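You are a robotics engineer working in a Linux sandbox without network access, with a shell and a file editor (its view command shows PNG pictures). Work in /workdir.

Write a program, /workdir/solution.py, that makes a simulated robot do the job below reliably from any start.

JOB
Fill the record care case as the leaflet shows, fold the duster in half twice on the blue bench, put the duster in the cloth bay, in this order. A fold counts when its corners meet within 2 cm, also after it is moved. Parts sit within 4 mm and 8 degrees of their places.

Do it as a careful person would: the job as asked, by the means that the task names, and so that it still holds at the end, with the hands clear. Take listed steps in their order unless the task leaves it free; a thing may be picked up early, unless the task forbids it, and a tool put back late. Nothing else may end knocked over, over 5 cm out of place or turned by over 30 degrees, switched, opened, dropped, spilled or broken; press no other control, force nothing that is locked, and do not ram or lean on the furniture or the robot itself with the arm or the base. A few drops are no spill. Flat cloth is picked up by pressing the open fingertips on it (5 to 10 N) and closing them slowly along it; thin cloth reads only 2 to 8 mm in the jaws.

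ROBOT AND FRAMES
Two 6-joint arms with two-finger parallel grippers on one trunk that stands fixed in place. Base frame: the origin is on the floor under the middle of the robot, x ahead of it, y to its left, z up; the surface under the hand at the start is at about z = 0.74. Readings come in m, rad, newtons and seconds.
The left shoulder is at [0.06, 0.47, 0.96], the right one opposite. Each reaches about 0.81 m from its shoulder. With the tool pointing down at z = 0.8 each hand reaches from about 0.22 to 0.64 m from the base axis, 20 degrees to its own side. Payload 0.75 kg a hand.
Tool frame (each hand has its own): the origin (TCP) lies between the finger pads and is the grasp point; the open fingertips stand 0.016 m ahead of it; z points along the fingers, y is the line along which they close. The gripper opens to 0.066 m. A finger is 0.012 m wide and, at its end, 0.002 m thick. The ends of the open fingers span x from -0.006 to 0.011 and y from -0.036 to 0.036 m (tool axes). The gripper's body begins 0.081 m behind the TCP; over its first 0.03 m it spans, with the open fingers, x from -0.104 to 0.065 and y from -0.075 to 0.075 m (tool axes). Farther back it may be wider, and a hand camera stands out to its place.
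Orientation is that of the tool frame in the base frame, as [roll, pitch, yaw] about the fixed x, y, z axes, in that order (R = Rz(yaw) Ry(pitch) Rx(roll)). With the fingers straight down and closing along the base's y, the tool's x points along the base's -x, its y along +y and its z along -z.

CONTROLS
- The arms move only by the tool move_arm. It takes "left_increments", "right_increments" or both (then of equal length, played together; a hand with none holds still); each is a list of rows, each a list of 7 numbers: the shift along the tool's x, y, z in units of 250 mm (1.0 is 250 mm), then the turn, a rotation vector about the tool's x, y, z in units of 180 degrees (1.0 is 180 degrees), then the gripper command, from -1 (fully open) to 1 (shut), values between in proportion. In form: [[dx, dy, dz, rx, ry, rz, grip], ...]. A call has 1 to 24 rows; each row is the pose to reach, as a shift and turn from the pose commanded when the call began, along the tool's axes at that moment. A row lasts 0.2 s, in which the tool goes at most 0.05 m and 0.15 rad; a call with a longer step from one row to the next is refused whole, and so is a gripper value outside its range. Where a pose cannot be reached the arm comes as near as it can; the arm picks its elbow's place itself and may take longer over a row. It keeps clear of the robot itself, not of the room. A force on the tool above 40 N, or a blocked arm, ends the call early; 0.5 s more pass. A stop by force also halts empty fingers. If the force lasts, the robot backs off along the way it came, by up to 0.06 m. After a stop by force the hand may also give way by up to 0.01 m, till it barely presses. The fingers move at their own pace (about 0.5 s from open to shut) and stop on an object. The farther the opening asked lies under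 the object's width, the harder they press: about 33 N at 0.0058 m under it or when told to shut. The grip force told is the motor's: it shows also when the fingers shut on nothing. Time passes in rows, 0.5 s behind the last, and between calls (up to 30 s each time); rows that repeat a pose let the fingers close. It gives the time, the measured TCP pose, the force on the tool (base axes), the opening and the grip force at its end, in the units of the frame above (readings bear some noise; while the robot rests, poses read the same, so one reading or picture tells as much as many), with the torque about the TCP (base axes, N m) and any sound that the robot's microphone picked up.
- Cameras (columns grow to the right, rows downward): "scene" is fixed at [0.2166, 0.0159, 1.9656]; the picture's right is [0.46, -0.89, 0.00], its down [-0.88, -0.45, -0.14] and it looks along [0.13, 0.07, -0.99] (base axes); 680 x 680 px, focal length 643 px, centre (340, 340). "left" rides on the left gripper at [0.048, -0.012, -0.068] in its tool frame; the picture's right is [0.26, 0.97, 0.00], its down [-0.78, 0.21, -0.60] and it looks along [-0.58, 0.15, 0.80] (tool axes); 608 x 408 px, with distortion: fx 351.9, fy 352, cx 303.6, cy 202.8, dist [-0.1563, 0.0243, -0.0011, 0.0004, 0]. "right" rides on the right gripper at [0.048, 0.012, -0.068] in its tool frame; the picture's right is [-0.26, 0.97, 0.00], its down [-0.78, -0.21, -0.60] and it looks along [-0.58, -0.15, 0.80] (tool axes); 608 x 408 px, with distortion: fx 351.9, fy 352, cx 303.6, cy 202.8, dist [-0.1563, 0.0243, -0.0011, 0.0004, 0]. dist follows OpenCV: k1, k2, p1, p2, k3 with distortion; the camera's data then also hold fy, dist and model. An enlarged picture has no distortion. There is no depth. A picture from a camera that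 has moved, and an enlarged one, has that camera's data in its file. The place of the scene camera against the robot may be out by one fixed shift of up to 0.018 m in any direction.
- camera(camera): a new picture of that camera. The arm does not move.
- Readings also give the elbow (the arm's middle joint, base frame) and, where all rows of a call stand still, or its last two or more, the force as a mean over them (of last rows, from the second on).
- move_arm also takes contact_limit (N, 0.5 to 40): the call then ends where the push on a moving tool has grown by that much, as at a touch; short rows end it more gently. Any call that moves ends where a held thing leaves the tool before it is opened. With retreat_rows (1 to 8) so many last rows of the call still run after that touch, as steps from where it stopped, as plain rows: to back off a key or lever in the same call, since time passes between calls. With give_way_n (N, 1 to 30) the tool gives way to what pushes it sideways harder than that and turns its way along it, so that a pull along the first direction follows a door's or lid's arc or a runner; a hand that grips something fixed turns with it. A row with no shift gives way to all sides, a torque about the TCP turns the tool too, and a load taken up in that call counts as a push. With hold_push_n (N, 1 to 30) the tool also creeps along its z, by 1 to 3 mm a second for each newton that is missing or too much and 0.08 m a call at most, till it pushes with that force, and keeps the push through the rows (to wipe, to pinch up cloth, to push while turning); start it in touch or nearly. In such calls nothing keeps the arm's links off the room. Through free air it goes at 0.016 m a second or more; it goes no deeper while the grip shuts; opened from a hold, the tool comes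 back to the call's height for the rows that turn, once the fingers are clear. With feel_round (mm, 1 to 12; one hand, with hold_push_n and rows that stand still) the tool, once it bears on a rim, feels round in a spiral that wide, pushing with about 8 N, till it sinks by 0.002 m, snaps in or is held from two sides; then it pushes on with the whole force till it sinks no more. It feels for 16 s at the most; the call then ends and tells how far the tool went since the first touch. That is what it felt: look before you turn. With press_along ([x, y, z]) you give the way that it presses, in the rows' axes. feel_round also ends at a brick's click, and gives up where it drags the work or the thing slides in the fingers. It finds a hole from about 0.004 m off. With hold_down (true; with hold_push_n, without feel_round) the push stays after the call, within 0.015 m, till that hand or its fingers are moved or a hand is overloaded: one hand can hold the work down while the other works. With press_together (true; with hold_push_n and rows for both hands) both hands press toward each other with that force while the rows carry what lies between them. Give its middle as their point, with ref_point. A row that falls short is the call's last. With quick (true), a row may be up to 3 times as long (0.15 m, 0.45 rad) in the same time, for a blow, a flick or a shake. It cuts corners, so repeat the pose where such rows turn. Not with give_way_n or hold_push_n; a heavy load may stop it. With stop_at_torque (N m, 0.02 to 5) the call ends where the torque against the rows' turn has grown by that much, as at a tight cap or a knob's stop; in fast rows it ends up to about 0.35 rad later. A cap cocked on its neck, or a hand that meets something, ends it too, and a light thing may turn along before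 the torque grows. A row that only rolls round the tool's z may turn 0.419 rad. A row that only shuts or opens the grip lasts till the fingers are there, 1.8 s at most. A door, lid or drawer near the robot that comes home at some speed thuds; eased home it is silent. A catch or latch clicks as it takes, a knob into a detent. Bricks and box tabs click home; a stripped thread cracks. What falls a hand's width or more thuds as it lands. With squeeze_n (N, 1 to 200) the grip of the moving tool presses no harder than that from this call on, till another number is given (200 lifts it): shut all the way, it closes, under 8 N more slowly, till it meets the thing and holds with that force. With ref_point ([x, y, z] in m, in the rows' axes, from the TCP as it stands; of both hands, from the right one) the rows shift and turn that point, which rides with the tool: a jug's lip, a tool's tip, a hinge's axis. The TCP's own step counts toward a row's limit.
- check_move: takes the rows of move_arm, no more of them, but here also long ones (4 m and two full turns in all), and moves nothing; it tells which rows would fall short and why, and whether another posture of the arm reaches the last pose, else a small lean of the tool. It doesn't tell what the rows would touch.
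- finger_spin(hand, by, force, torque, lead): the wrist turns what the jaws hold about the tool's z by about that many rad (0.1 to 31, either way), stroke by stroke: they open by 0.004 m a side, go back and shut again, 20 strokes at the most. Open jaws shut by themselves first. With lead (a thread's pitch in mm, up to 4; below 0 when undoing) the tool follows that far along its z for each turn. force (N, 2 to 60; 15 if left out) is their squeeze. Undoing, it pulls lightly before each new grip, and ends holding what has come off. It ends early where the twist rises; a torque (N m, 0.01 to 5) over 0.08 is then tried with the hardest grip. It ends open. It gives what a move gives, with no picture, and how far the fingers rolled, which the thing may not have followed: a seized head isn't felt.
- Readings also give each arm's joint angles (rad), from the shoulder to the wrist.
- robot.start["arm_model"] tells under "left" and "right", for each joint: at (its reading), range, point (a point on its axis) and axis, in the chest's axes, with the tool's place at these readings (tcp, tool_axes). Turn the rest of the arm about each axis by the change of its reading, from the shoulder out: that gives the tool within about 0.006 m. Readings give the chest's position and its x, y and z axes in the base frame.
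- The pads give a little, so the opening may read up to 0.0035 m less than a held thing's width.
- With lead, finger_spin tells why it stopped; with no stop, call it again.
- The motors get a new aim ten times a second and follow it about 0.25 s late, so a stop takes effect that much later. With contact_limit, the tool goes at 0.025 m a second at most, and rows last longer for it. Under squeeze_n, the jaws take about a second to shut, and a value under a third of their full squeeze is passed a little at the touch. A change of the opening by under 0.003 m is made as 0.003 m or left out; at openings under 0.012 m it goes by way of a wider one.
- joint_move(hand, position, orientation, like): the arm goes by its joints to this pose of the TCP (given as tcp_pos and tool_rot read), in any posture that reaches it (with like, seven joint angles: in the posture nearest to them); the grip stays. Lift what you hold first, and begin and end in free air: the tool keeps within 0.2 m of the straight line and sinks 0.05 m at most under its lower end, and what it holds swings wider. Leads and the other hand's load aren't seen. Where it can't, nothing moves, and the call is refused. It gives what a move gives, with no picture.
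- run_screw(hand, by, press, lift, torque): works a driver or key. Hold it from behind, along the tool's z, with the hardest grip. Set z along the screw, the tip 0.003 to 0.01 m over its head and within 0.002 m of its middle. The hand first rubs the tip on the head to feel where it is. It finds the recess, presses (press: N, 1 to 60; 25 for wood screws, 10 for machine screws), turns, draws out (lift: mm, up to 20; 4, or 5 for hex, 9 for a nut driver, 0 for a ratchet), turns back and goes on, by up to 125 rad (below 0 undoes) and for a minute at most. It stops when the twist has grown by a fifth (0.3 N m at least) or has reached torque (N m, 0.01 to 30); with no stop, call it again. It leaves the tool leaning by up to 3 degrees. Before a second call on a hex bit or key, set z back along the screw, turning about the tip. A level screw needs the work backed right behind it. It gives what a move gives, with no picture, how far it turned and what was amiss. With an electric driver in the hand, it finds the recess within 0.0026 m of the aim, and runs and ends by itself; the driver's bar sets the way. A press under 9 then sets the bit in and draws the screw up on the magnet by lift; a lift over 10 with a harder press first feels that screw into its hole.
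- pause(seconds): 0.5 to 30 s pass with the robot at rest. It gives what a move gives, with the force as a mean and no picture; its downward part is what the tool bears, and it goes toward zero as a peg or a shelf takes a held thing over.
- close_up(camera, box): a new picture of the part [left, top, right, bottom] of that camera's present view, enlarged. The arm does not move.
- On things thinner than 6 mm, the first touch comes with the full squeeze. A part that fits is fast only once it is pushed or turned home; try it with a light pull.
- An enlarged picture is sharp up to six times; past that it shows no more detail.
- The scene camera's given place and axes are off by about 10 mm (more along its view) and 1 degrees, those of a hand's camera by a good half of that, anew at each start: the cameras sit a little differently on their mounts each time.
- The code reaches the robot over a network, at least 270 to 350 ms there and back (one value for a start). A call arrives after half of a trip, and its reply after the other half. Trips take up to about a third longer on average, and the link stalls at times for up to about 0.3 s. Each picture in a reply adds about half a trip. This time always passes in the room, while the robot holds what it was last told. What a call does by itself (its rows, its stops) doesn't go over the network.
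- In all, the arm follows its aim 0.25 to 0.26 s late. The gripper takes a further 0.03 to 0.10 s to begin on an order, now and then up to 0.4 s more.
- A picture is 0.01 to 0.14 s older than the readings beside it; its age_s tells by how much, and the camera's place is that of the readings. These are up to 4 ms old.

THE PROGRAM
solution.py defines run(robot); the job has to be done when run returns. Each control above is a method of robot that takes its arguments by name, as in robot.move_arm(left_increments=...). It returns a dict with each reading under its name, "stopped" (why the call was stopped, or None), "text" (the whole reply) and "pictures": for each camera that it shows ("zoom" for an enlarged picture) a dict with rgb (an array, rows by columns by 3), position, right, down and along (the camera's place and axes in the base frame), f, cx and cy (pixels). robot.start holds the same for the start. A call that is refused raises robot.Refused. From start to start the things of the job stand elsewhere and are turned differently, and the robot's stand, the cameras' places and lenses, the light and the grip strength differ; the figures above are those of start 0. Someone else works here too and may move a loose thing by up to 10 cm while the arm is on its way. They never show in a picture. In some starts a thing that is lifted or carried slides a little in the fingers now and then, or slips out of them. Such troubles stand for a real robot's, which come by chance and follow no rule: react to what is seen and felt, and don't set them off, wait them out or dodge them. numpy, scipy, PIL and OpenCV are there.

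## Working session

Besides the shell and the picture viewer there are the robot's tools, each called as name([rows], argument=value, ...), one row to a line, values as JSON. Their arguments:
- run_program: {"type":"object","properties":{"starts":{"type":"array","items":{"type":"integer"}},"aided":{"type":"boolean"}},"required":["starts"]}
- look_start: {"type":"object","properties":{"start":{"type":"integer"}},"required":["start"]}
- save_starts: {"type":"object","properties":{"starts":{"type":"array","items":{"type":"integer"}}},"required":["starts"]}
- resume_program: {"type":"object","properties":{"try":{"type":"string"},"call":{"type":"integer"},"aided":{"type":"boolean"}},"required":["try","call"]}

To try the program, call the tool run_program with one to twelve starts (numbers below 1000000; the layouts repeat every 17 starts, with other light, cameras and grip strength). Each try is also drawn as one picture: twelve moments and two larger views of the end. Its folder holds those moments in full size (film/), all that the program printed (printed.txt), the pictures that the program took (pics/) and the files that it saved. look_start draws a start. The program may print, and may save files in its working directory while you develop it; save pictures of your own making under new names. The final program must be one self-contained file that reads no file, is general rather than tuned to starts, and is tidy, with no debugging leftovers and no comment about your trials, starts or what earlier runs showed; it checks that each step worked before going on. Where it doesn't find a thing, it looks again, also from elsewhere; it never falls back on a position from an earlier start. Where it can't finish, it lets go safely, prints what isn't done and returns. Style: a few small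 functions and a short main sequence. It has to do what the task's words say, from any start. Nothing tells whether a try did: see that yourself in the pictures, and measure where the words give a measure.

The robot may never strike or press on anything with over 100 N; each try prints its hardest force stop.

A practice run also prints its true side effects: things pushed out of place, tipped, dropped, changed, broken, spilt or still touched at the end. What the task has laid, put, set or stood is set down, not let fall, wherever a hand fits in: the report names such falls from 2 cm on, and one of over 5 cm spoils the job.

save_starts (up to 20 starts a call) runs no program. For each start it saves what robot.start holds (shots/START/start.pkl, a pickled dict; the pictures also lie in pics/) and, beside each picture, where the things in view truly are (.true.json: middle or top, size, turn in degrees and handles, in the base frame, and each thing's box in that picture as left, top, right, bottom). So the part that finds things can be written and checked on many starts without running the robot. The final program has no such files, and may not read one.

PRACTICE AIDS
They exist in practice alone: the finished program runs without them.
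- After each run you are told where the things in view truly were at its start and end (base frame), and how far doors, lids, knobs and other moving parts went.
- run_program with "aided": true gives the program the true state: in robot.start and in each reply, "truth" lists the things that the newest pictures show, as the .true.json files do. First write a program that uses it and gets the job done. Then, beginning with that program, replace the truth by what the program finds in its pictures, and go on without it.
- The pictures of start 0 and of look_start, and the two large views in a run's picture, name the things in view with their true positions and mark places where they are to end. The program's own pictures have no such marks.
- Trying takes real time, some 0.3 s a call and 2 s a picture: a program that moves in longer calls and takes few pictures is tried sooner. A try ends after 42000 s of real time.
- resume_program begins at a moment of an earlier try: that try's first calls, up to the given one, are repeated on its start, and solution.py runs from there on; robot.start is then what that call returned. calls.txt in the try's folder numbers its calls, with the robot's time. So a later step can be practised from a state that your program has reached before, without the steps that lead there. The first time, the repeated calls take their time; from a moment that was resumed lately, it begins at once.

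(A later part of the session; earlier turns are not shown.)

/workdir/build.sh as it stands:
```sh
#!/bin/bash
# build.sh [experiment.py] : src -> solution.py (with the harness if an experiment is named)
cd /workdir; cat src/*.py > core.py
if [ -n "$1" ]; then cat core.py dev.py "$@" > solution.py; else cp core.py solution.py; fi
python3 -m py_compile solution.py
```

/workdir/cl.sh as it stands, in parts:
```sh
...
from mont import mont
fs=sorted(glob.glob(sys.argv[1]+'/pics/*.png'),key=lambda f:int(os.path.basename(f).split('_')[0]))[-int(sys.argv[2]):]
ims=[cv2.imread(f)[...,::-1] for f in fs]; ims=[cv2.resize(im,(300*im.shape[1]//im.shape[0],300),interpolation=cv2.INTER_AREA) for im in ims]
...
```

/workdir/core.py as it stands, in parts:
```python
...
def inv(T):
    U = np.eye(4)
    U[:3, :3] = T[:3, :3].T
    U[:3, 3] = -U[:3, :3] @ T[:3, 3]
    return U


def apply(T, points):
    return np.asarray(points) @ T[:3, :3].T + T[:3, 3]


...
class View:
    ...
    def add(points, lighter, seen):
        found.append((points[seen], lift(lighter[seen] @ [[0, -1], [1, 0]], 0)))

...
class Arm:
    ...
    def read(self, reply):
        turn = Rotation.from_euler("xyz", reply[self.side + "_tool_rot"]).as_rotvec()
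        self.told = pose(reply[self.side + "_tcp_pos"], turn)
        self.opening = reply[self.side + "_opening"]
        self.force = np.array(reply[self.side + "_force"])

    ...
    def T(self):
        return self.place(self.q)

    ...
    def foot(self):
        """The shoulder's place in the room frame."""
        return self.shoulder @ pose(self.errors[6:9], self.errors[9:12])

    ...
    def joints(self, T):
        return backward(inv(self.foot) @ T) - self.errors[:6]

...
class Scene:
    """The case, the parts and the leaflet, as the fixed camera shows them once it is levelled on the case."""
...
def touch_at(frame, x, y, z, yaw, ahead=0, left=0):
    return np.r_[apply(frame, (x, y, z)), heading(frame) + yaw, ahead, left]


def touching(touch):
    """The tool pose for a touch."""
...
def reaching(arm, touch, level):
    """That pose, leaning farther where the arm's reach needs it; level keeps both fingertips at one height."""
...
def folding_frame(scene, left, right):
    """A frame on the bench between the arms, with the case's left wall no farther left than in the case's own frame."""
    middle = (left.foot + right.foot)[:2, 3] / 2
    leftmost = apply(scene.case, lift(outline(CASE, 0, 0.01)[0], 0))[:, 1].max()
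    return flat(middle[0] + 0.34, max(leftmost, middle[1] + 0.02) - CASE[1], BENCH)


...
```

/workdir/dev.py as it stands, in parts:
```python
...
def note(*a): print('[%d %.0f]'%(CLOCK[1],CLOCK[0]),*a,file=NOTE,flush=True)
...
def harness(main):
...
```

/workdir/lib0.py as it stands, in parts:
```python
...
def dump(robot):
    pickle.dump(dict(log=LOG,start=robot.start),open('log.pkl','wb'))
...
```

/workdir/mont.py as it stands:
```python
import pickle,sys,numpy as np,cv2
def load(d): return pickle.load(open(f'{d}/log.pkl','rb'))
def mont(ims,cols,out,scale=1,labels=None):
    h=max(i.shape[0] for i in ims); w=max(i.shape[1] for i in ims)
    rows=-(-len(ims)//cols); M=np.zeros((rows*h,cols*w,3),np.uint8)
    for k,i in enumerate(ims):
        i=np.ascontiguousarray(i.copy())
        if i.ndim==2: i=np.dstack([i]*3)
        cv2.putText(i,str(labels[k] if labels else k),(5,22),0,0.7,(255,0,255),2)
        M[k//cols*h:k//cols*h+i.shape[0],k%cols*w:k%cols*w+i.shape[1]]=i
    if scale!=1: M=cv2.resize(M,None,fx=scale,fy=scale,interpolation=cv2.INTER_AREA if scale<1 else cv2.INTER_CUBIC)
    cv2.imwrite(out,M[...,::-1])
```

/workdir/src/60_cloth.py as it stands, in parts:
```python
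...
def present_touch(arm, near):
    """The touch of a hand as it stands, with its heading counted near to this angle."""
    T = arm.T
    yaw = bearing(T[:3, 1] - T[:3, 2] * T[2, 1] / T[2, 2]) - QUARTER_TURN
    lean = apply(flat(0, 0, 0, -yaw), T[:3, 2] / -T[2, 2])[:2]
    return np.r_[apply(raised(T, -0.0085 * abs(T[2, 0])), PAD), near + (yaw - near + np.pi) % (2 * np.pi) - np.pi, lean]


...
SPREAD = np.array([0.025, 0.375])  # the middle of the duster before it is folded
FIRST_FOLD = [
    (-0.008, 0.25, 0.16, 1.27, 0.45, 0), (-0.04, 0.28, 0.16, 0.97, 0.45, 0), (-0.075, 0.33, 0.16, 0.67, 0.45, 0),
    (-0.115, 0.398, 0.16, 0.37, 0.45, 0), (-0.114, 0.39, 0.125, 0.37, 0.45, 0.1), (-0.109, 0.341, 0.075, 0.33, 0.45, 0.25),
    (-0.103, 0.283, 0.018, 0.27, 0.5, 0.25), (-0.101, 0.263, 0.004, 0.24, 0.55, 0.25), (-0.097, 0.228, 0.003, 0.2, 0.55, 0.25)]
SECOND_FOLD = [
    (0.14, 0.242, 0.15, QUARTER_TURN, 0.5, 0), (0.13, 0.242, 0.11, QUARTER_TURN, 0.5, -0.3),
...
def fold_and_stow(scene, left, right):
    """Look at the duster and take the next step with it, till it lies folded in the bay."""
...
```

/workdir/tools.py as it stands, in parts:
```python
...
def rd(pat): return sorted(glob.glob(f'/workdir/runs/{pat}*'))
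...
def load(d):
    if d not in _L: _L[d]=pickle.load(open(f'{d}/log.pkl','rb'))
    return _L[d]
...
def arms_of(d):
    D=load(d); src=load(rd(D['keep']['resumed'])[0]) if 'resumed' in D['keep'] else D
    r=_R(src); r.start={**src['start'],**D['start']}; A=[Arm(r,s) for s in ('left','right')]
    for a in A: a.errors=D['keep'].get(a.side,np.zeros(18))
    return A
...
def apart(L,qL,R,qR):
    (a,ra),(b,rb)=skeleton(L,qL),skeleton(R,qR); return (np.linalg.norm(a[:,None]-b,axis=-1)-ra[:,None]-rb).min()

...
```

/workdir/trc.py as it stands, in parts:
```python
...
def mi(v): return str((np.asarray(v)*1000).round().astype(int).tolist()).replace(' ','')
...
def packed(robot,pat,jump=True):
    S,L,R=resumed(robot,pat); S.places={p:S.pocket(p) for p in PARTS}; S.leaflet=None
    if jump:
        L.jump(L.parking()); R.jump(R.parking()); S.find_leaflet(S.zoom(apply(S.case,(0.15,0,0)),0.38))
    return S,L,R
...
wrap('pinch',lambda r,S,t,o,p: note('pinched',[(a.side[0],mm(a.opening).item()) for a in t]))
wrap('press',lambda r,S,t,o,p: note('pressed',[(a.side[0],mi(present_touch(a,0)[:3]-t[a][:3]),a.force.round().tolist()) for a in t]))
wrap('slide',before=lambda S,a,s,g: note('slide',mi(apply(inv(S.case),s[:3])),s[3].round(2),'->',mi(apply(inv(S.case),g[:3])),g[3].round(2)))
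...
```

```bash
cd /workdir; cat t24.py; ls -d runs/06[7-9]* runs/070* runs/034*
```

```text
from tools import *
d=rd('067_start7')[0]; D=load(d); L,R=arms_of(d); S=Scene.__new__(Scene); S.case=D['keep']['case']; F=folding_frame(S,L,R); w=0.272
for phi in (0,0.1,0.2,0.3):
    out=[]
    for ah,b,yaw in ((0,0.25,0),(0.2,0.25,0),(0.45,0.25,0),(0.7,0.25,0),(0.2,0.45,0),(0.45,0.45,0),(0.2,0.25,-0.4)):
        t=touch_at(F,-0.1,0.232,0.003,phi,ah,b); tl=t+(w*np.cos(phi),w*np.sin(phi),0,0,-ah,0.25-b); t[3]+=yaw
        out.append(int(1000*apart(L,L.joints(reaching(L,tl,False)),R,R.joints(reaching(R,t,False)))))
    print(phi,out)
runs/034_start0
runs/034_start25
runs/034_start3
runs/034_start4
runs/034_start5
runs/034_start6
runs/067_start10
runs/067_start11
runs/067_start12
runs/067_start7
runs/067_start8
runs/067_start9
runs/068_start7
runs/069_start7
runs/070_start10
runs/070_start11
runs/070_start12
runs/070_start13
runs/070_start14
runs/070_start15
runs/070_start16
runs/070_start7
runs/070_start9
```

```bash
cd /workdir && cat > t31.py <<'E'
from tools import *
def level_lean(arm,t):
    for lean in np.tan(np.arange(0,1.1,0.02)):
        q=arm.joints(touching(t+np.r_[0,0,0,0,lean,0]))
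        if q[2]>0.7 and q[1]<1.15: return int(np.degrees(np.arctan(lean)))
    return -1
for d in rd('070')+rd('067_start8')+rd('034'):
    D=load(d)
    if 'left' not in D['keep']: continue
    L,R=arms_of(d); S=Scene.__new__(Scene); S.case=D['keep']['case']; F=folding_frame(S,L,R); w=0.28
    ap=[]
    for phi,ah in ((0,0.45),(0,0.7),(0,1.0),(0.1,0.7),(-0.1,1.0)):
        t=touch_at(F,-0.105,0.23,0.003,phi,ah,0.25); tl=t+(w*np.cos(phi),w*np.sin(phi),0,0,-ah,0)
        try: ap.append(int(1000*apart(L,L.joints(reaching(L,tl,False)),R,R.joints(reaching(R,t,False)))))
        except Unfinished: ap.append(None)
    le=[level_lean(R,touch_at(F,x,y,0,np.pi/2+phi)) for x,y,phi in ((0.025,0.237,0),(0.035,0.24,0),(0.045,0.25,0),(0.035,0.255,0.1),(0.045,0.265,0.1),(0.035,0.235,-0.1))]
    print(d[14:],ap,le,np.degrees(R.errors[1:3]).round(1),(apply(inv(F),R.foot[:3,3])*1000).round())
E
python3 t31.py
```

```text
070_start10 [47, 65, 80, 84, 61] [27, 32, 41, -1, -1, 27] [-0.5 -0.3] [-328. -324.  221.]
070_start11 [49, 68, 82, 87, 64] [29, 34, 44, -1, -1, 28] [-0.4 -0.3] [-338. -321.  221.]
070_start12 [38, 58, 72, 78, 53] [29, 35, 48, -1, -1, 29] [-0.6 -0. ] [-345. -317.  219.]
070_start13 [45, 64, 81, 84, 62] [28, 33, 43, -1, -1, 28] [ 0.3 -0.3] [-333. -323.  222.]
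070_start14 [32, 54, 69, 73, 51] [27, 32, 41, -1, -1, 27] [-0.  -0.2] [-326. -325.  221.]
070_start15 [33, 54, 68, 73, 49] [27, 32, 41, -1, -1, 27] [-0.2 -0.3] [-340. -314.  221.]
070_start16 [47, 65, 81, 84, 62] [29, 34, 46, -1, -1, 28] [0.2 0.7] [-346. -313.  222.]
070_start7 [25, 45, 60, 66, 38] [26, 29, 38, 46, -1, 25] [ 0.1 -0.1] [-345. -306.  221.]
070_start9 [30, 51, 65, 70, 46] [28, 33, 44, -1, -1, 28] [ 0.2 -0.5] [-342. -318.  220.]
067_start8 [47, 66, 79, 84, 60] [27, 32, 41, -1, -1, 27] [-0.2 -0.4] [-339. -316.  221.]
034_start0 [38, 58, 75, 80, 57] [29, 34, 45, -1, -1, 28] [-0.6 -0.5] [-351. -311.  221.]
034_start25 [46, 65, 78, 83, 59] [27, 32, 41, -1, -1, 27] [-0.1 -0.4] [-332. -322.  221.]
034_start3 [51, 71, 86, 90, 67] [28, 33, 43, -1, -1, 28] [-0.3 -0.2] [-338. -320.  220.]
034_start4 [35, 55, 71, 73, 53] [29, 35, 48, -1, -1, 29] [0.6 0.3] [-339. -321.  221.]
034_start5 [42, 61, 76, 80, 57] [26, 29, 38, 45, -1, 26] [ 0.3 -0.1] [-338. -312.  221.]
034_start6 [52, 73, 88, 92, 69] [28, 33, 43, -1, -1, 27] [-0.1 -0. ] [-346. -311.  221.]
```

```bash
cd /workdir && cat t23.py; cat sc.sh; cat e42.py
```

```text
from tools import *
for d in rd('067')+rd('034'):
    D=load(d); L,R=arms_of(d); S=Scene.__new__(Scene); S.case=D['keep']['case']; S.leaflet=None; S.places={p:S.pocket(p) for p in PARTS}; F=folding_frame(S,L,R); out=[]
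    for route,w,al in ((FIRST_FOLD,0.272,0),(SECOND_FOLD,0.12,-0.25)):
        r=[touch_at(F,*t) for t in route]; P=joint_paths({R:r,L:[t+(w*np.cos(t[3]),w*np.sin(t[3]),0,0,al-t[4],0) for t in r]},0.015)
        out+=[[int(np.degrees(max(np.arccos(-a.place(q)[2,2]) for q in P[a]))) for a in (L,R)],'ap',int(1000*min(apart(L,a,R,b) for a,b in zip(P[L],P[R]))),'room',int(1000*min(hand_room(S,R.place(q),0.02,None) for q in P[R])),'jump',int(np.degrees(max(np.abs(np.diff(P[a],axis=0)).max() for a in P))),'|']
    print(d[-8:],*out)
#!/bin/bash
# sc.sh RUN : cloth summary
for d in /workdir/runs/$1*; do echo "== $(basename $d) packing: $(grep -c PLAN $d/notes.txt) moves, $(grep -c 'SINK False' $d/notes.txt) misses, retries: $(grep 'RETRY' $d/notes.txt | grep -v 'RETRY cloth' | sed -E 's/.*RETRY //; s/Retry\(//; s/ open.*//' | cut -c1-50 | tr '\n' ';')"
sed -n '/PACKED/,$p' $d/notes.txt | grep -E "^\[.*(PACKED|slide|pinched|TRUE|RETRY|REPLY|IN_BAY|DONE)" | grep -v "left the tool" | awk '/slide/{s=1; printf "slide; "; next} /TRUE/&&s{s=0; next} {print}' | sed -E "s/^\[([0-9]+) [0-9]+\]/\1/; s/TRUE (released|END) .* d /\1 /; s/[(),']//g; s/  +/ /g" | cut -c1-100 | tr '\n' ';'; echo; grep -E "Error|\.Unfinished|\.Retry" $d/notes.txt | cut -c1-150; done
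import re
def margin(robot,L,R,tl,tr):
    up=pose((0,0,0.06*(tr[2]<BENCH+0.05)))
    R.swing(up@reaching(R,tr,False)); TL=L.shoulder@forward(L.joints(up@reaching(L,tl,False))); res=[]
    for way in (unit(tr[:3]-tl[:3]),np.array([0,-1.,0])):
        r=robot._r.check_move(left_increments=[L.row(pose(way*0.008*k)@TL) for k in range(-6,18)])
        m=re.findall(r'rows? (\d+)[^;()]*other arm',r['text']); res.append((min(map(int,m))-7)*8 if m else None)
        if not KEEP.get('t'): KEEP['t']=1; note(r['text'][:400])
    return res
def main(robot):
    S,L,R=resumed(robot,'067_start7'); L.jump(L.parking()); R.jump(R.parking())
    F=flat(*(L.foot[:2,3]+R.foot[:2,3])/2+(0.34,-0.155),BENCH)
    for x,y,z,phi,ar,al,b,w in [(-0.105,0.235,0.003,0,0,0,0.25,0.27),(-0.105,0.235,0.003,0,0.45,0,0.25,0.27),(-0.08,0.215,0.003,0.3,0.45,0,0.25,0.27),(-0.08,0.215,0.003,0.3,0.3,0,0.25,0.27),(-0.13,0.37,0.16,0.4,0.45,0,0,0.27),
        (0.14,0.242,0.15,np.pi/2,0.45,-0.2,0,0.12),(0.05,0.242,0,np.pi/2,0.45,-0.2,0,0.12),(0.13,0.242,0.11,np.pi/2,0.45,-0.2,-0.3,0.12),(-0.07,0.242,0,np.pi/2,0.45,-0.2,-0.3,0.12),(0.05,0.242,0,np.pi/2,0.55,-0.3,0,0.12),(-0.07,0.242,0,np.pi/2,0.55,-0.3,-0.3,0.12),(0.06,0.26,0,np.pi/2+0.3,0.45,-0.2,0,0.12)]:
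        tr=touch_at(F,x,y,z,phi,ar,b); tl=tr+(w*np.cos(phi),w*np.sin(phi),0,0,al-ar,0)
        note(x,y,z,round(phi,2),ar,al,b,margin(robot,L,R,tl,tr),[np.degrees(np.arccos(-reaching(a,t,False)[2,2])).round() for a,t in ((L,tl),(R,tr))])
run=harness(main)
```

```bash
cd /workdir && python3 - <<'E'
import re
s=open('src/60_cloth.py').read()
a=s.index('FIRST_FOLD = ['); b=s.index('SECOND_FOLD = [')
s=s[:a]+'''FIRST_FOLD = [
    (-0.008, 0.25, 0.16, 1.27, 0.5, 0), (-0.04, 0.28, 0.16, 0.97, 0.5, 0), (-0.075, 0.33, 0.16, 0.67, 0.5, 0),
    (-0.12, 0.398, 0.16, 0.3, 0.6, 0), (-0.119, 0.39, 0.125, 0.29, 0.6, 0.1), (-0.115, 0.341, 0.075, 0.21, 0.7, 0.25),
    (-0.111, 0.283, 0.018, 0.11, 0.8, 0.25), (-0.11, 0.263, 0.004, 0.07, 0.85, 0.25), (-0.11, 0.228, 0.003, 0, 0.85, 0.25)]
'''+s[b:]
open('src/60_cloth.py','w').write(s)
E
cat >> trc.py <<'E'
def which(robot):
    """the run whose log holds the moment that is resumed"""
    import glob
    f='/workdir/cache/index.pkl'; I=pickle.load(open(f,'rb')); k=(robot.start['clock'],)
    return I[round(robot.start['clock'],2),tuple(np.round(robot.start['left_tcp_pos'],4)),tuple(np.round(robot.start['right_tcp_pos'],4))]
E
cat > idx.py <<'E'
# index of resumable moments -> run holding the calibration
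import pickle,glob,os,numpy as np,sys
f='/workdir/cache/index.pkl'; I=pickle.load(open(f,'rb')) if os.path.exists(f) else {'done':set()}
for d in sorted(glob.glob('/workdir/runs/*')):
    n=os.path.basename(d)
    if n in I['done'] or int(n[:3])<34 or not os.path.exists(d+'/log.pkl'): continue
    D=pickle.load(open(d+'/log.pkl','rb')); I['done'].add(n); src=D['keep'].get('resumed',n)
    for l in D['log']:
        r=l['r']
        if 'left_tcp_pos' in r and 'right_tcp_pos' in r: I.setdefault((round(r['clock'],2),tuple(np.round(r['left_tcp_pos'],4)),tuple(np.round(r['right_tcp_pos'],4))),src)
pickle.dump(I,open(f,'wb'))
E
sed -i 's#^cd /workdir; cat#cd /workdir; python3 idx.py; cat#' build.sh
cat > e44.py <<'E'
def main(robot):
    S,L,R=packed(robot,which(robot)); note('PACKED'); fold_and_stow(S,L,R); note('DONE')
run=harness(main)
E
python3 - <<'E'
s=open('/workdir/trc.py').read()
s=s.replace("mi(present_touch(a,0)[:3]-t[a][:3]),a.force.round().tolist())","mi(present_touch(a,0)[:3]-t[a][:3]),'roll',round(a.T[2,1],3),'lean',present_touch(a,0)[4].round(2).item(),a.force[2].round().item())")
open('/workdir/trc.py','w').write(s)
E
./build.sh trc.py e44.py; sed -i "s/rd('067')+rd('034')/rd('070')/" t23.py; python3 t23.py
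```

```text
/workdir/t23.py:6: RuntimeWarning: invalid value encountered in arccos
  out+=[[int(np.degrees(max(np.arccos(-a.place(q)[2,2]) for q in P[a]))) for a in (L,R)],'ap',int(1000*min(apart(L,a,R,b) for a,b in zip(P[L],P[R]))),'room',int(1000*min(hand_room(S,R.place(q),0.02,None) for q in P[R])),'jump',int(np.degrees(max(np.abs(np.diff(P[a],axis=0)).max() for a in P))),'|']
Traceback (most recent call last):
  File "/workdir/t23.py", line 6, in <module>
    out+=[[int(np.degrees(max(np.arccos(-a.place(q)[2,2]) for q in P[a]))) for a in (L,R)],'ap',int(1000*min(apart(L,a,R,b) for a,b in zip(P[L],P[R]))),'room',int(1000*min(hand_room(S,R.place(q),0.02,None) for q in P[R])),'jump',int(np.degrees(max(np.abs(np.diff(P[a],axis=0)).max() for a in P))),'|']
           ~~~^^^^^^^^^^^^^^^^^^^^^^^^^^^^^^^^^^^^^^^^^^^^^^^^^^^^^^^^^^^^
ValueError: cannot convert float NaN to integer
```

```bash
cd /workdir && sed -i 's/np.arccos(-a.place(q)\[2,2\])/np.arccos(min(1,-a.place(q)[2,2]))/' t23.py; python3 t23.py
```

```text
_start10 [32, 57] ap 77 room 18 jump 6 | [21, 47] ap 31 room 10 jump 10 |
_start11 [30, 56] ap 79 room 17 jump 6 | [21, 48] ap 33 room 9 jump 16 |
_start12 [30, 56] ap 69 room 18 jump 6 | [21, 49] ap 23 room 8 jump 16 |
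_start13 [33, 57] ap 77 room 16 jump 6 | [21, 48] ap 17 room 8 jump 12 |
_start14 [33, 57] ap 66 room 18 jump 6 | [21, 47] ap 21 room 10 jump 10 |
_start15 [32, 55] ap 66 room 16 jump 6 | [21, 47] ap 31 room 8 jump 14 |
_start16 [32, 55] ap 76 room 16 jump 6 | [21, 48] ap 26 room 8 jump 13 |
0_start7 [34, 53] ap 57 room 18 jump 6 | [21, 46] ap 23 room 36 jump 13 |
0_start9 [31, 56] ap 62 room 15 jump 6 | [21, 48] ap 27 room 9 jump 15 |
```

resume_program(try="070_start9", call=276, aided=true)

```text
start 9: the program ran to its end; ended at 741 s after 0 calls; force stops 0; side effects: none; picture: runs/073_start9/film.png
truly, at the start (base frame, m): wash bottle middle [0.633, -0.164, 0.788], turned -69.0 degrees; stylus fluid bottle middle [0.695, -0.207, 0.771], turned -76.0 degrees; stylus brush middle [0.576, -0.209, 0.761], turned -60.0 degrees; record weight middle [0.642, -0.058, 0.762], turned -104.0 degrees; single adapter middle [0.543, -0.126, 0.754], turned -114.0 degrees; bubble level middle [0.549, -0.278, 0.753], turned -62.0 degrees; record brush middle [0.564, 0.064, 0.755], turned -78.0 degrees; spare stylus pod middle [0.644, -0.343, 0.756], turned -113.0 degrees; duster middle [0.47, 0.271, 0.742], its own corners [[0.301, 0.39, 0.741], [0.341, 0.115, 0.741], [0.637, 0.146, 0.741], [0.594, 0.438, 0.741]], 98% lying open; blue bench top [0.625, 0.1, 0.74], turned -90.0 degrees; cloth bay top [0.4, -0.071, 0.746], turned -90.0 degrees
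truly, at the end (base frame, m): wash bottle middle [0.466, -0.201, 0.794], turned -24.0 degrees; stylus fluid bottle middle [0.466, -0.257, 0.777], turned -29.0 degrees; stylus brush middle [0.466, -0.309, 0.767], turned 1.0 degrees; record weight middle [0.4, -0.205, 0.768], turned -43.0 degrees; single adapter middle [0.4, -0.264, 0.76], turned -54.0 degrees; bubble level middle [0.4, -0.313, 0.759], turned 29.0 degrees; record brush middle [0.334, -0.225, 0.761], turned -90.0 degrees; spare stylus pod middle [0.334, -0.308, 0.762], turned 91.0 degrees; duster middle [0.47, 0.271, 0.742], its own corners [[0.301, 0.39, 0.741], [0.341, 0.115, 0.741], [0.637, 0.146, 0.741], [0.594, 0.438, 0.741]], 98% lying open; blue bench top [0.625, 0.1, 0.74], turned -90.0 degrees; cloth bay top [0.4, -0.071, 0.746], turned -90.0 degrees
KeyError: (740.3, (np.float64(0.2778), np.float64(0.6907), np.float64(0.999)), (np.float64(0.2732), np.float64(-0.7313), np.float64(0.9963)))
```

```bash
cd /workdir && python3 - <<'E'
import pickle
D=pickle.load(open('runs/070_start9/log.pkl','rb'))
for l in D['log'][272:278]: print(l['n'],l['call'],l['r'].get('clock'),l['r'].get('left_tcp_pos'),l['r'].get('right_tcp_pos'))
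D=pickle.load(open('runs/073_start9/log.pkl','rb')); print({k:v for k,v in D['start'].items() if k not in('truth','arm_model','text')})
E
```

```text
273 move_arm 732.8 [0.2775, 0.6908, 0.9989] [0.4664, -0.204, 0.8441]
274 move_arm 738.5 [0.2775, 0.6907, 0.9989] [0.2735, -0.7312, 0.9963]
275 move_arm 740.0 [0.2775, 0.6908, 0.9989] [0.2733, -0.7312, 0.9964]
276 close_up None None None
277 camera None None None
278 move_arm 747.0 [0.3474, 0.276, 1.1388] [0.2728, -0.7311, 0.9967]
{'stopped': None, 'clock': 740.3, 'left_tcp_pos': [0.2778, 0.6907, 0.999], 'left_tool_rot': [3.105, 0.029, -2.587], 'left_force': [-0.6, 0.0, 0.4], 'left_moment': [0.03, -0.02, -0.01], 'left_opening': 0.0378, 'left_gripper_force': 0.1, 'left_joint angles': [-0.773, -0.162, 0.0, 1.958, -0.03, 1.309, -0.211], 'left_elbow': [0.067, 0.4771, 1.2661], 'right_tcp_pos': [0.2732, -0.7313, 0.9963], 'right_tool_rot': [3.117, -0.019, 2.52], 'right_force': [2.1, -1.3, -1.1], 'right_moment': [-0.23, -0.22, 0.01], 'right_opening': 0.0395, 'right_gripper_force': 0.1, 'right_joint angles': [-0.897, -0.033, 0.0, 1.824, 0.017, 1.377, -0.279], 'right_elbow': [0.091, -0.5091, 1.262], 'chest position': [0.0, -0.0001, 0.96], 'chest axes': [[1.0, 0.0, 0.0], [0.0, 1.0, 0.0], [0.0, 0.0, 1.0]], '1.79 times; it has an f, cx and cy of its own': ''}
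```

```bash
cd /workdir && python3 - <<'E'
s=open('trc.py').read()
a=s.index("    f='/workdir/cache/index.pkl'")
s=s[:a]+"""    I=pickle.load(open('/workdir/cache/index.pkl','rb')); I.pop('done'); r=robot.start
    K=np.array([np.r_[k[0]/1000,k[1],k[2]] for k in I]); return list(I.values())[np.linalg.norm(K-np.r_[r['clock']/1000,r['left_tcp_pos'],r['right_tcp_pos']],axis=1).argmin()]
"""
open('trc.py','w').write(s)
E
rm -r runs/073_start9/log.pkl; ./build.sh trc.py e44.py
```

```text
(no output)
```

resume_program(try="070_start9", call=276, aided=true)

```text
start 9: the program ran to its end; ended at 1075 s after 124 calls; force stops 0; side effects: none; picture: runs/074_start9/film.png
truly, at the start (base frame, m): wash bottle middle [0.633, -0.164, 0.788], turned -69.0 degrees; stylus fluid bottle middle [0.695, -0.207, 0.771], turned -76.0 degrees; stylus brush middle [0.576, -0.209, 0.761], turned -60.0 degrees; record weight middle [0.642, -0.058, 0.762], turned -104.0 degrees; single adapter middle [0.543, -0.126, 0.754], turned -114.0 degrees; bubble level middle [0.549, -0.278, 0.753], turned -62.0 degrees; record brush middle [0.564, 0.064, 0.755], turned -78.0 degrees; spare stylus pod middle [0.644, -0.343, 0.756], turned -113.0 degrees; duster middle [0.47, 0.271, 0.742], its own corners [[0.301, 0.39, 0.741], [0.341, 0.115, 0.741], [0.637, 0.146, 0.741], [0.594, 0.438, 0.741]], 98% lying open; blue bench top [0.625, 0.1, 0.74], turned -90.0 degrees; cloth bay top [0.4, -0.071, 0.746], turned -90.0 degrees
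truly, at the end (base frame, m): wash bottle middle [0.466, -0.201, 0.794], turned -24.0 degrees; stylus fluid bottle middle [0.466, -0.257, 0.777], turned -29.0 degrees; stylus brush middle [0.466, -0.309, 0.767], turned 1.0 degrees; record weight middle [0.4, -0.205, 0.768], turned -43.0 degrees; single adapter middle [0.4, -0.264, 0.76], turned -54.0 degrees; bubble level middle [0.4, -0.313, 0.759], turned 29.0 degrees; record brush middle [0.334, -0.225, 0.761], turned -90.0 degrees; spare stylus pod middle [0.334, -0.308, 0.762], turned 91.0 degrees; duster middle [0.401, 0.114, 0.75], its own corners [[0.46, 0.202, 0.741], [0.456, 0.205, 0.741], [0.475, 0.145, 0.741], [0.495, 0.085, 0.741]], 29% lying open; blue bench top [0.625, 0.1, 0.74], turned -90.0 degrees; cloth bay top [0.4, -0.071, 0.746], turned -90.0 degrees; record care case middle [0.4, -0.155, 0.755], turned -90.0 degrees
<run_path>.Unfinished: the right hand has no view of the duster
```

resume_program(try="070_start10", call=245, aided=true)

```text
start 10: the program ran to its end; ended at 1024 s after 146 calls; force stops 0; side effects: none; picture: runs/075_start10/film.png
truly, at the start (base frame, m): wash bottle middle [0.626, -0.09, 0.788], turned -96.0 degrees; stylus fluid bottle middle [0.606, -0.249, 0.771], turned -94.0 degrees; stylus brush middle [0.486, -0.365, 0.761], turned -86.0 degrees; record weight middle [0.555, -0.09, 0.762], turned -82.0 degrees; single adapter middle [0.629, -0.156, 0.754], turned -88.0 degrees; bubble level middle [0.549, -0.235, 0.753], turned -74.0 degrees; record brush middle [0.542, 0.041, 0.755], turned -88.0 degrees; spare stylus pod middle [0.611, -0.318, 0.756], turned -96.0 degrees; duster middle [0.47, 0.271, 0.742], its own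 corners [[0.301, 0.39, 0.741], [0.341, 0.115, 0.741], [0.637, 0.146, 0.741], [0.594, 0.439, 0.741]], 98% lying open; blue bench top [0.625, 0.1, 0.74], turned -90.0 degrees; cloth bay top [0.4, -0.071, 0.746], turned -90.0 degrees; record care case middle [0.4, -0.155, 0.755], turned -90.0 degrees
truly, at the end (base frame, m): wash bottle middle [0.467, -0.202, 0.794], turned -51.0 degrees; stylus fluid bottle middle [0.467, -0.256, 0.777], turned -108.0 degrees; stylus brush middle [0.466, -0.308, 0.767], turned -85.0 degrees; record weight middle [0.4, -0.204, 0.768], turned -52.0 degrees; single adapter middle [0.401, -0.263, 0.76], turned 153.0 degrees; bubble level middle [0.4, -0.312, 0.759], turned 16.0 degrees; record brush middle [0.335, -0.225, 0.761], turned -90.0 degrees; spare stylus pod middle [0.334, -0.309, 0.762], turned 1.0 degrees; duster middle [0.411, -0.083, 0.751], its own corners [[0.343, 0.0, 0.748], [0.341, -0.024, 0.747], [0.359, -0.009, 0.747], [0.346, -0.002, 0.747]], 25% lying open; blue bench top [0.625, 0.1, 0.74], turned -90.0 degrees; cloth bay top [0.4, -0.071, 0.746], turned -90.0 degrees
```

resume_program(try="070_start7", call=214, aided=true)

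```text
start 7: the program ran to its end; ended at 950 s after 148 calls; force stops 0; side effects: none; picture: runs/076_start7/film.png
truly, at the start (base frame, m): wash bottle middle [0.683, -0.301, 0.788], turned -70.0 degrees; stylus fluid bottle middle [0.623, -0.301, 0.771], turned -59.0 degrees; stylus brush middle [0.65, -0.492, 0.761], turned -99.0 degrees; record weight middle [0.635, -0.212, 0.762], turned -78.0 degrees; single adapter middle [0.541, -0.311, 0.754], turned -95.0 degrees; bubble level middle [0.613, -0.451, 0.753], turned -89.0 degrees; record brush middle [0.543, -0.22, 0.755], turned -88.0 degrees; spare stylus pod middle [0.684, -0.413, 0.756], turned -61.0 degrees; duster middle [0.47, 0.071, 0.742], its own corners [[0.301, 0.19, 0.741], [0.341, -0.085, 0.741], [0.637, -0.054, 0.741], [0.594, 0.238, 0.741]], 98% lying open; blue bench top [0.625, -0.1, 0.74], turned -90.0 degrees; cloth bay top [0.4, -0.271, 0.746], turned -90.0 degrees; record care case middle [0.4, -0.355, 0.755], turned -90.0 degrees
truly, at the end (base frame, m): wash bottle middle [0.466, -0.4, 0.794], turned -130.0 degrees; stylus fluid bottle middle [0.467, -0.456, 0.777], turned -89.0 degrees; stylus brush middle [0.467, -0.508, 0.767], turned 171.0 degrees; record weight middle [0.4, -0.405, 0.768], turned 12.0 degrees; single adapter middle [0.401, -0.463, 0.76], turned -156.0 degrees; bubble level middle [0.401, -0.512, 0.759], turned -149.0 degrees; record brush middle [0.334, -0.424, 0.761], turned 90.0 degrees; spare stylus pod middle [0.335, -0.508, 0.762], turned 1.0 degrees; duster middle [0.407, -0.271, 0.75], its own corners [[0.355, -0.188, 0.753], [0.322, -0.214, 0.747], [0.335, -0.196, 0.747], [0.353, -0.191, 0.75]], 27% lying open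; blue bench top [0.625, -0.1, 0.74], turned -90.0 degrees; cloth bay top [0.4, -0.271, 0.746], turned -90.0 degrees
<run_path>.Unfinished: the duster does not lie folded in its bay
```

```bash
cd /workdir && for d in $(ls -d runs/* | tail -3); do echo == $d; grep -v "left the tool\|cpu" $d/notes.txt | cut -c1-150; done
```

```text
== runs/074_start9
[3 743] PACKED
[9 758] see l [[-59,271],[237,301],[199,591],[-98,546]] spans [[298,300],[277,292]] off [[-1,-1],[0,-1],[0,0],[-5,2]]
[9 758] slide [85,326,0] -1.46 -> [27,266,0] -1.57
[12 769] pressed [('l', '[2,0,1]', 'roll', np.float64(0.003), 'lean', 0.0, 10.0)]
[17 783] TRUE released [[-105,529,1],[-118,231,1],[178,222,1],[188,519,1]] d [298 418 293 296 420 297] top 0.743
[23 800] see l [[-120,230],[175,222],[188,518],[-105,530]] spans [[295,293],[301,296]] off [[0,-1],[2,1],[3,0],[0,1]]
[29 818] see r [[-120,231],[176,223],[186,518],[-105,530]] spans [[296,291],[299,295]] off [[0,-1],[2,0],[2,-1],[2,1]]
[33 837] pressed [('r', '[2,3,2]', 'roll', np.float64(-0.002), 'lean', 0.58, 14.0), ('l', '[1,0,1]', 'roll', np.float64(-0.003), 'lean', 0.0, 21.0)]
[46 856] pinched [('r', 1.8), ('l', 1.8)]
[59 907] TRUE released [[178,356,2],[-120,366,1],[-129,334,1],[169,357,1]] d [298 308   9  33 289 299] top 0.757
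[65 924] see l [[-124,217],[172,208],[179,355],[-122,368]] spans [[296,301],[151,147]] off [[-1,1],[2,-2],[-7,-34],[-10,2]]
[71 943] see r [[-120,224],[171,214],[179,356],[-129,369]] spans [[292,308],[146,142]] off [[-1,0],[9,-3],[0,-35],[-10,1]]
[76 962] pressed [('r', '[3,6,2]', 'roll', np.float64(-0.0), 'lean', 0.53, 29.0), ('l', '[2,-1,0]', 'roll', np.float64(0.001), 'lean', -0.26, 30.0)]
[93 989] pinched [('r', 1.8), ('l', 1.8)]
[106 1029] TRUE released [[60,357,1],[56,360,1],[75,300,1],[95,240,1]] d [  5  59 122  63 126  63] top 0.783
[116 1055] see l [[-67,202],[86,197],[70,362],[-92,359]] spans [[154,162],[159,166]] off [[-10,-5],[-14,-2],[5,-62],[8,43]]
[124 1074] Traceback (most recent call last):
  File "solution.py", line 1550, in run
    try: main(spy)
         ~~~~^^^^^
  File "solution.py", line 1626, in main
    S,L,R=packed(robot,which(robot)); note('PACKED'); fold_and_stow(S,L,R); note('DONE')
                                                      ~~~~~~~~~~~~~^^^^^^^
  File "solution.py", line 1510, in fold_and_stow
    stow(scene, right)
    ~~~~^^^^^^^^^^^^^^
  File "solution.py", line 1483, in stow
    corners = see_duster(scene, arm)
  File "solution.py", line 1589, in g
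    r=f(*a,**k)
  File "solution.py", line 1280, in see_duster
    travel(scene, arm, overlook(arm, middle, 0.25 + 0.75 * size, turn))
                       ~~~~~~~~^^^^^^^^^^^^^^^^^^^^^^^^^^^^^^^^^^^^^^^
  File "solution.py", line 1264, in overlook
    raise Unfinished("the %s hand has no view of the duster" % arm.side)
<run_path>.Unfinished: the right hand has no view of the duster

== runs/075_start10
[3 639] PACKED
[7 652] see l [[-58,271],[239,301],[200,592],[-98,546]] spans [[299,301],[277,294]] off [[-1,-1],[-1,-1],[-2,0],[-6,2]]
[7 652] slide [87,326,0] -1.45 -> [22,267,0] -1.57
[10 663] pressed [('l', '[2,-1,2]', 'roll', np.float64(0.008), 'lean', 0.01, 9.0)]
[15 676] TRUE released [[-107,534,1],[-122,236,1],[174,225,1],[186,522,1]] d [298 418 293 296 420 297] top 0.743
[21 692] see l [[-124,236],[173,225],[188,521],[-106,536]] spans [[297,295],[301,296]] off [[-1,-2],[2,0],[1,0],[-3,1]]
[27 711] see r [[-124,236],[172,227],[186,522],[-108,536]] spans [[297,294],[300,296]] off [[1,-2],[2,0],[2,-2],[0,0]]
[31 729] pressed [('r', '[2,2,3]', 'roll', np.float64(-0.002), 'lean', 0.6, 16.0), ('l', '[2,0,2]', 'roll', np.float64(-0.006), 'lean', -0.0, 18.0)]
[45 752] pinched [('r', 1.7), ('l', 1.7)]
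[58 793] TRUE released [[174,358,2],[-124,370,1],[-126,364,1],[172,358,1]] d [298 300   2   6 296 298] top 0.756
[64 810] see l [[-128,227],[169,209],[177,358],[-124,373]] spans [[297,301],[146,150]] off [[-3,0],[0,-3],[-2,-9],[-5,0]]
[70 828] see r [[-128,237],[168,212],[176,359],[-126,376]] spans [[297,302],[138,147]] off [[-2,-1],[2,-6],[0,-12],[-4,-1]]
[74 847] pressed [('r', '[3,4,2]', 'roll', np.float64(-0.001), 'lean', 0.53, 28.0), ('l', '[1,0,1]', 'roll', np.float64(0.0), 'lean', -0.26, 31.0)]
[90 873] pinched [('r', 2.2), ('l', 2.8)]
[103 911] TRUE released [[65,361,3],[31,363,1],[56,346,1],[63,354,2]] d [34 18  7 30 33 11] top 0.769
[109 927] see l [[-83,222],[63,208],[66,362],[-82,369]] spans [[147,149],[147,154]] off [[-1,-1],[-35,0],[-10,-16],[-3,-8]]
[115 946] see r [[-83,224],[64,211],[66,365],[-80,372]] spans [[147,146],[148,153]] off [[-1,-4],[-35,-2],[-10,-19],[-3,-11]]
[118 959] pressed [('r', '[2,3,3]', 'roll', np.float64(-0.043), 'lean', 0.32, 12.0)]
[130 976] pinched [('r', 2.2)]
[140 1005] TRUE released [[-57,155,8],[-59,131,7],[-41,146,7],[-54,153,7]] d [24 18  4 23 23 15] top 0.782
[146 1023] TRUE END [[-57,155,8],[-59,131,7],[-41,146,7],[-54,153,7]] d [24 18  4 23 23 15] top 0.782
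[146 1023] IN_BAY True
[146 1023] DONE
== runs/076_start7
[3 568] PACKED
[9 584] see l [[-60,273],[235,303],[198,592],[-99,546]] spans [[296,301],[276,292]] off [[0,-1],[1,-3],[2,-2],[-4,1]]
[9 584] slide [56,530,0] -1.42 -> [24,674,0] -1.57
[12 596] pressed [('l', '[2,-1,4]', 'roll', np.float64(0.006), 'lean', 0.01, 12.0)]
[16 609] TRUE released [[-122,701,1],[-112,404,1],[179,411,1],[176,708,1]] d [297 418 298 291 419 297] top 0.742
[22 625] see l [[-116,406],[174,413],[177,709],[-122,705]] spans [[290,299],[298,297]] off [[0,-4],[4,-2],[5,-2],[-1,-1]]
[28 643] see r [[-115,404],[177,412],[177,707],[-120,704]] spans [[292,297],[300,295]] off [[-2,-3],[3,0],[2,-1],[-1,1]]
[32 661] pressed [('r', '[3,2,2]', 'roll', np.float64(-0.003), 'lean', 0.5, 14.0), ('l', '[2,0,4]', 'roll', np.float64(-0.008), 'lean', -0.0, 26.0)]
[45 678] pinched [('r', 1.8), ('l', 1.8)]
[58 719] TRUE released [[178,548,2],[-120,552,1],[-125,546,1],[174,549,1]] d [298 303   4   8 294 299] top 0.756
[64 736] see l [[-122,410],[173,402],[178,550],[-126,556]] spans [[295,304],[146,148]] off [[0,-2],[6,-4],[1,-10],[-4,-1]]
[70 754] see r [[-120,418],[175,402],[180,549],[-125,556]] spans [[296,305],[138,147]] off [[-2,-1],[5,-4],[0,-10],[-6,0]]
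[75 774] pressed [('r', '[2,5,3]', 'roll', np.float64(-0.0), 'lean', 0.52, 28.0), ('l', '[3,-3,3]', 'roll', np.float64(-0.003), 'lean', -0.26, 32.0)]
[91 800] pinched [('r', 2.0), ('l', 2.9)]
[104 838] TRUE released [[65,557,5],[38,560,1],[59,549,1],[64,553,3]] d [27 11  5 24 27  7] top 0.764
[110 854] see l [[-81,413],[68,411],[65,561],[-81,558]] spans [[149,147],[145,150]] off [[0,-4],[-27,-1],[-6,-12],[-1,-8]]
[116 873] see r [[-77,416],[72,410],[68,560],[-78,561]] spans [[149,145],[145,150]] off [[-3,-3],[-30,0],[-9,-11],[-4,-7]]
[119 885] pressed [('r', '[1,2,2]', 'roll', np.float64(-0.04), 'lean', 0.31, 13.0)]
[132 903] pinched [('r', 2.2)]
[142 934] TRUE released [[-45,167,13],[-78,141,7],[-65,159,7],[-47,164,10]] d [42 22  5 22 39 19] top 0.767
[148 950] TRUE END [[-45,167,13],[-78,141,7],[-65,159,7],[-47,164,10]] d [42 22  5 22 39 19] top 0.767
[148 950] IN_BAY False
[148 950] Traceback (most recent call last):
  File "solution.py", line 1550, in run
    try: main(spy)
         ~~~~^^^^^
  File "solution.py", line 1626, in main
    S,L,R=packed(robot,which(robot)); note('PACKED'); fold_and_stow(S,L,R); note('DONE')
                                                      ~~~~~~~~~~~~~^^^^^^^
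  File "solution.py", line 1521, in fold_and_stow
    raise Unfinished("the duster does not lie folded in its bay")
<run_path>.Unfinished: the duster does not lie folded in its bay
```

```bash
cd /workdir && cat > pk.py <<'E'
# pk.py cols height run:n,n ... : montage of the pictures of calls n (harness numbering)
import sys
from tools import *
ims=[];lab=[];H=int(sys.argv[2])
for a in sys.argv[3:]:
    r,ns=a.split(':'); d=rd(r)[-1]; D=load(d); allv=[v['n'] for v in D['views']]
    calls=[l['n'] for l in D['log'] if l['call'] in ('camera','close_up')]
    fs=sorted([f for f in glob.glob(d+'/pics/*.png') if not os.path.basename(f).startswith('000')],key=lambda f:int(os.path.basename(f).split('_')[0]))
    for n in ns.split(','):
        sel=[c for c in calls if int(n.split('-')[0])<=c<=int(n.split('-')[-1])] if '-' in n else [max(c for c in calls if c<=int(n))]
        for c in sel:
            im=cv2.imread(fs[calls.index(c)-len(calls)])[...,::-1]; ims.append(cv2.resize(im,(H*im.shape[1]//im.shape[0],H),interpolation=cv2.INTER_AREA)); lab.append('%s:%d'%(r[:3],c))
mont(ims,int(sys.argv[1]),'v/a.png',labels=lab,scale=1)
E
python3 pk.py 3 400 074:59,63,69 075:58,103,113 076:104,108,114
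```

```text
(no output)
```

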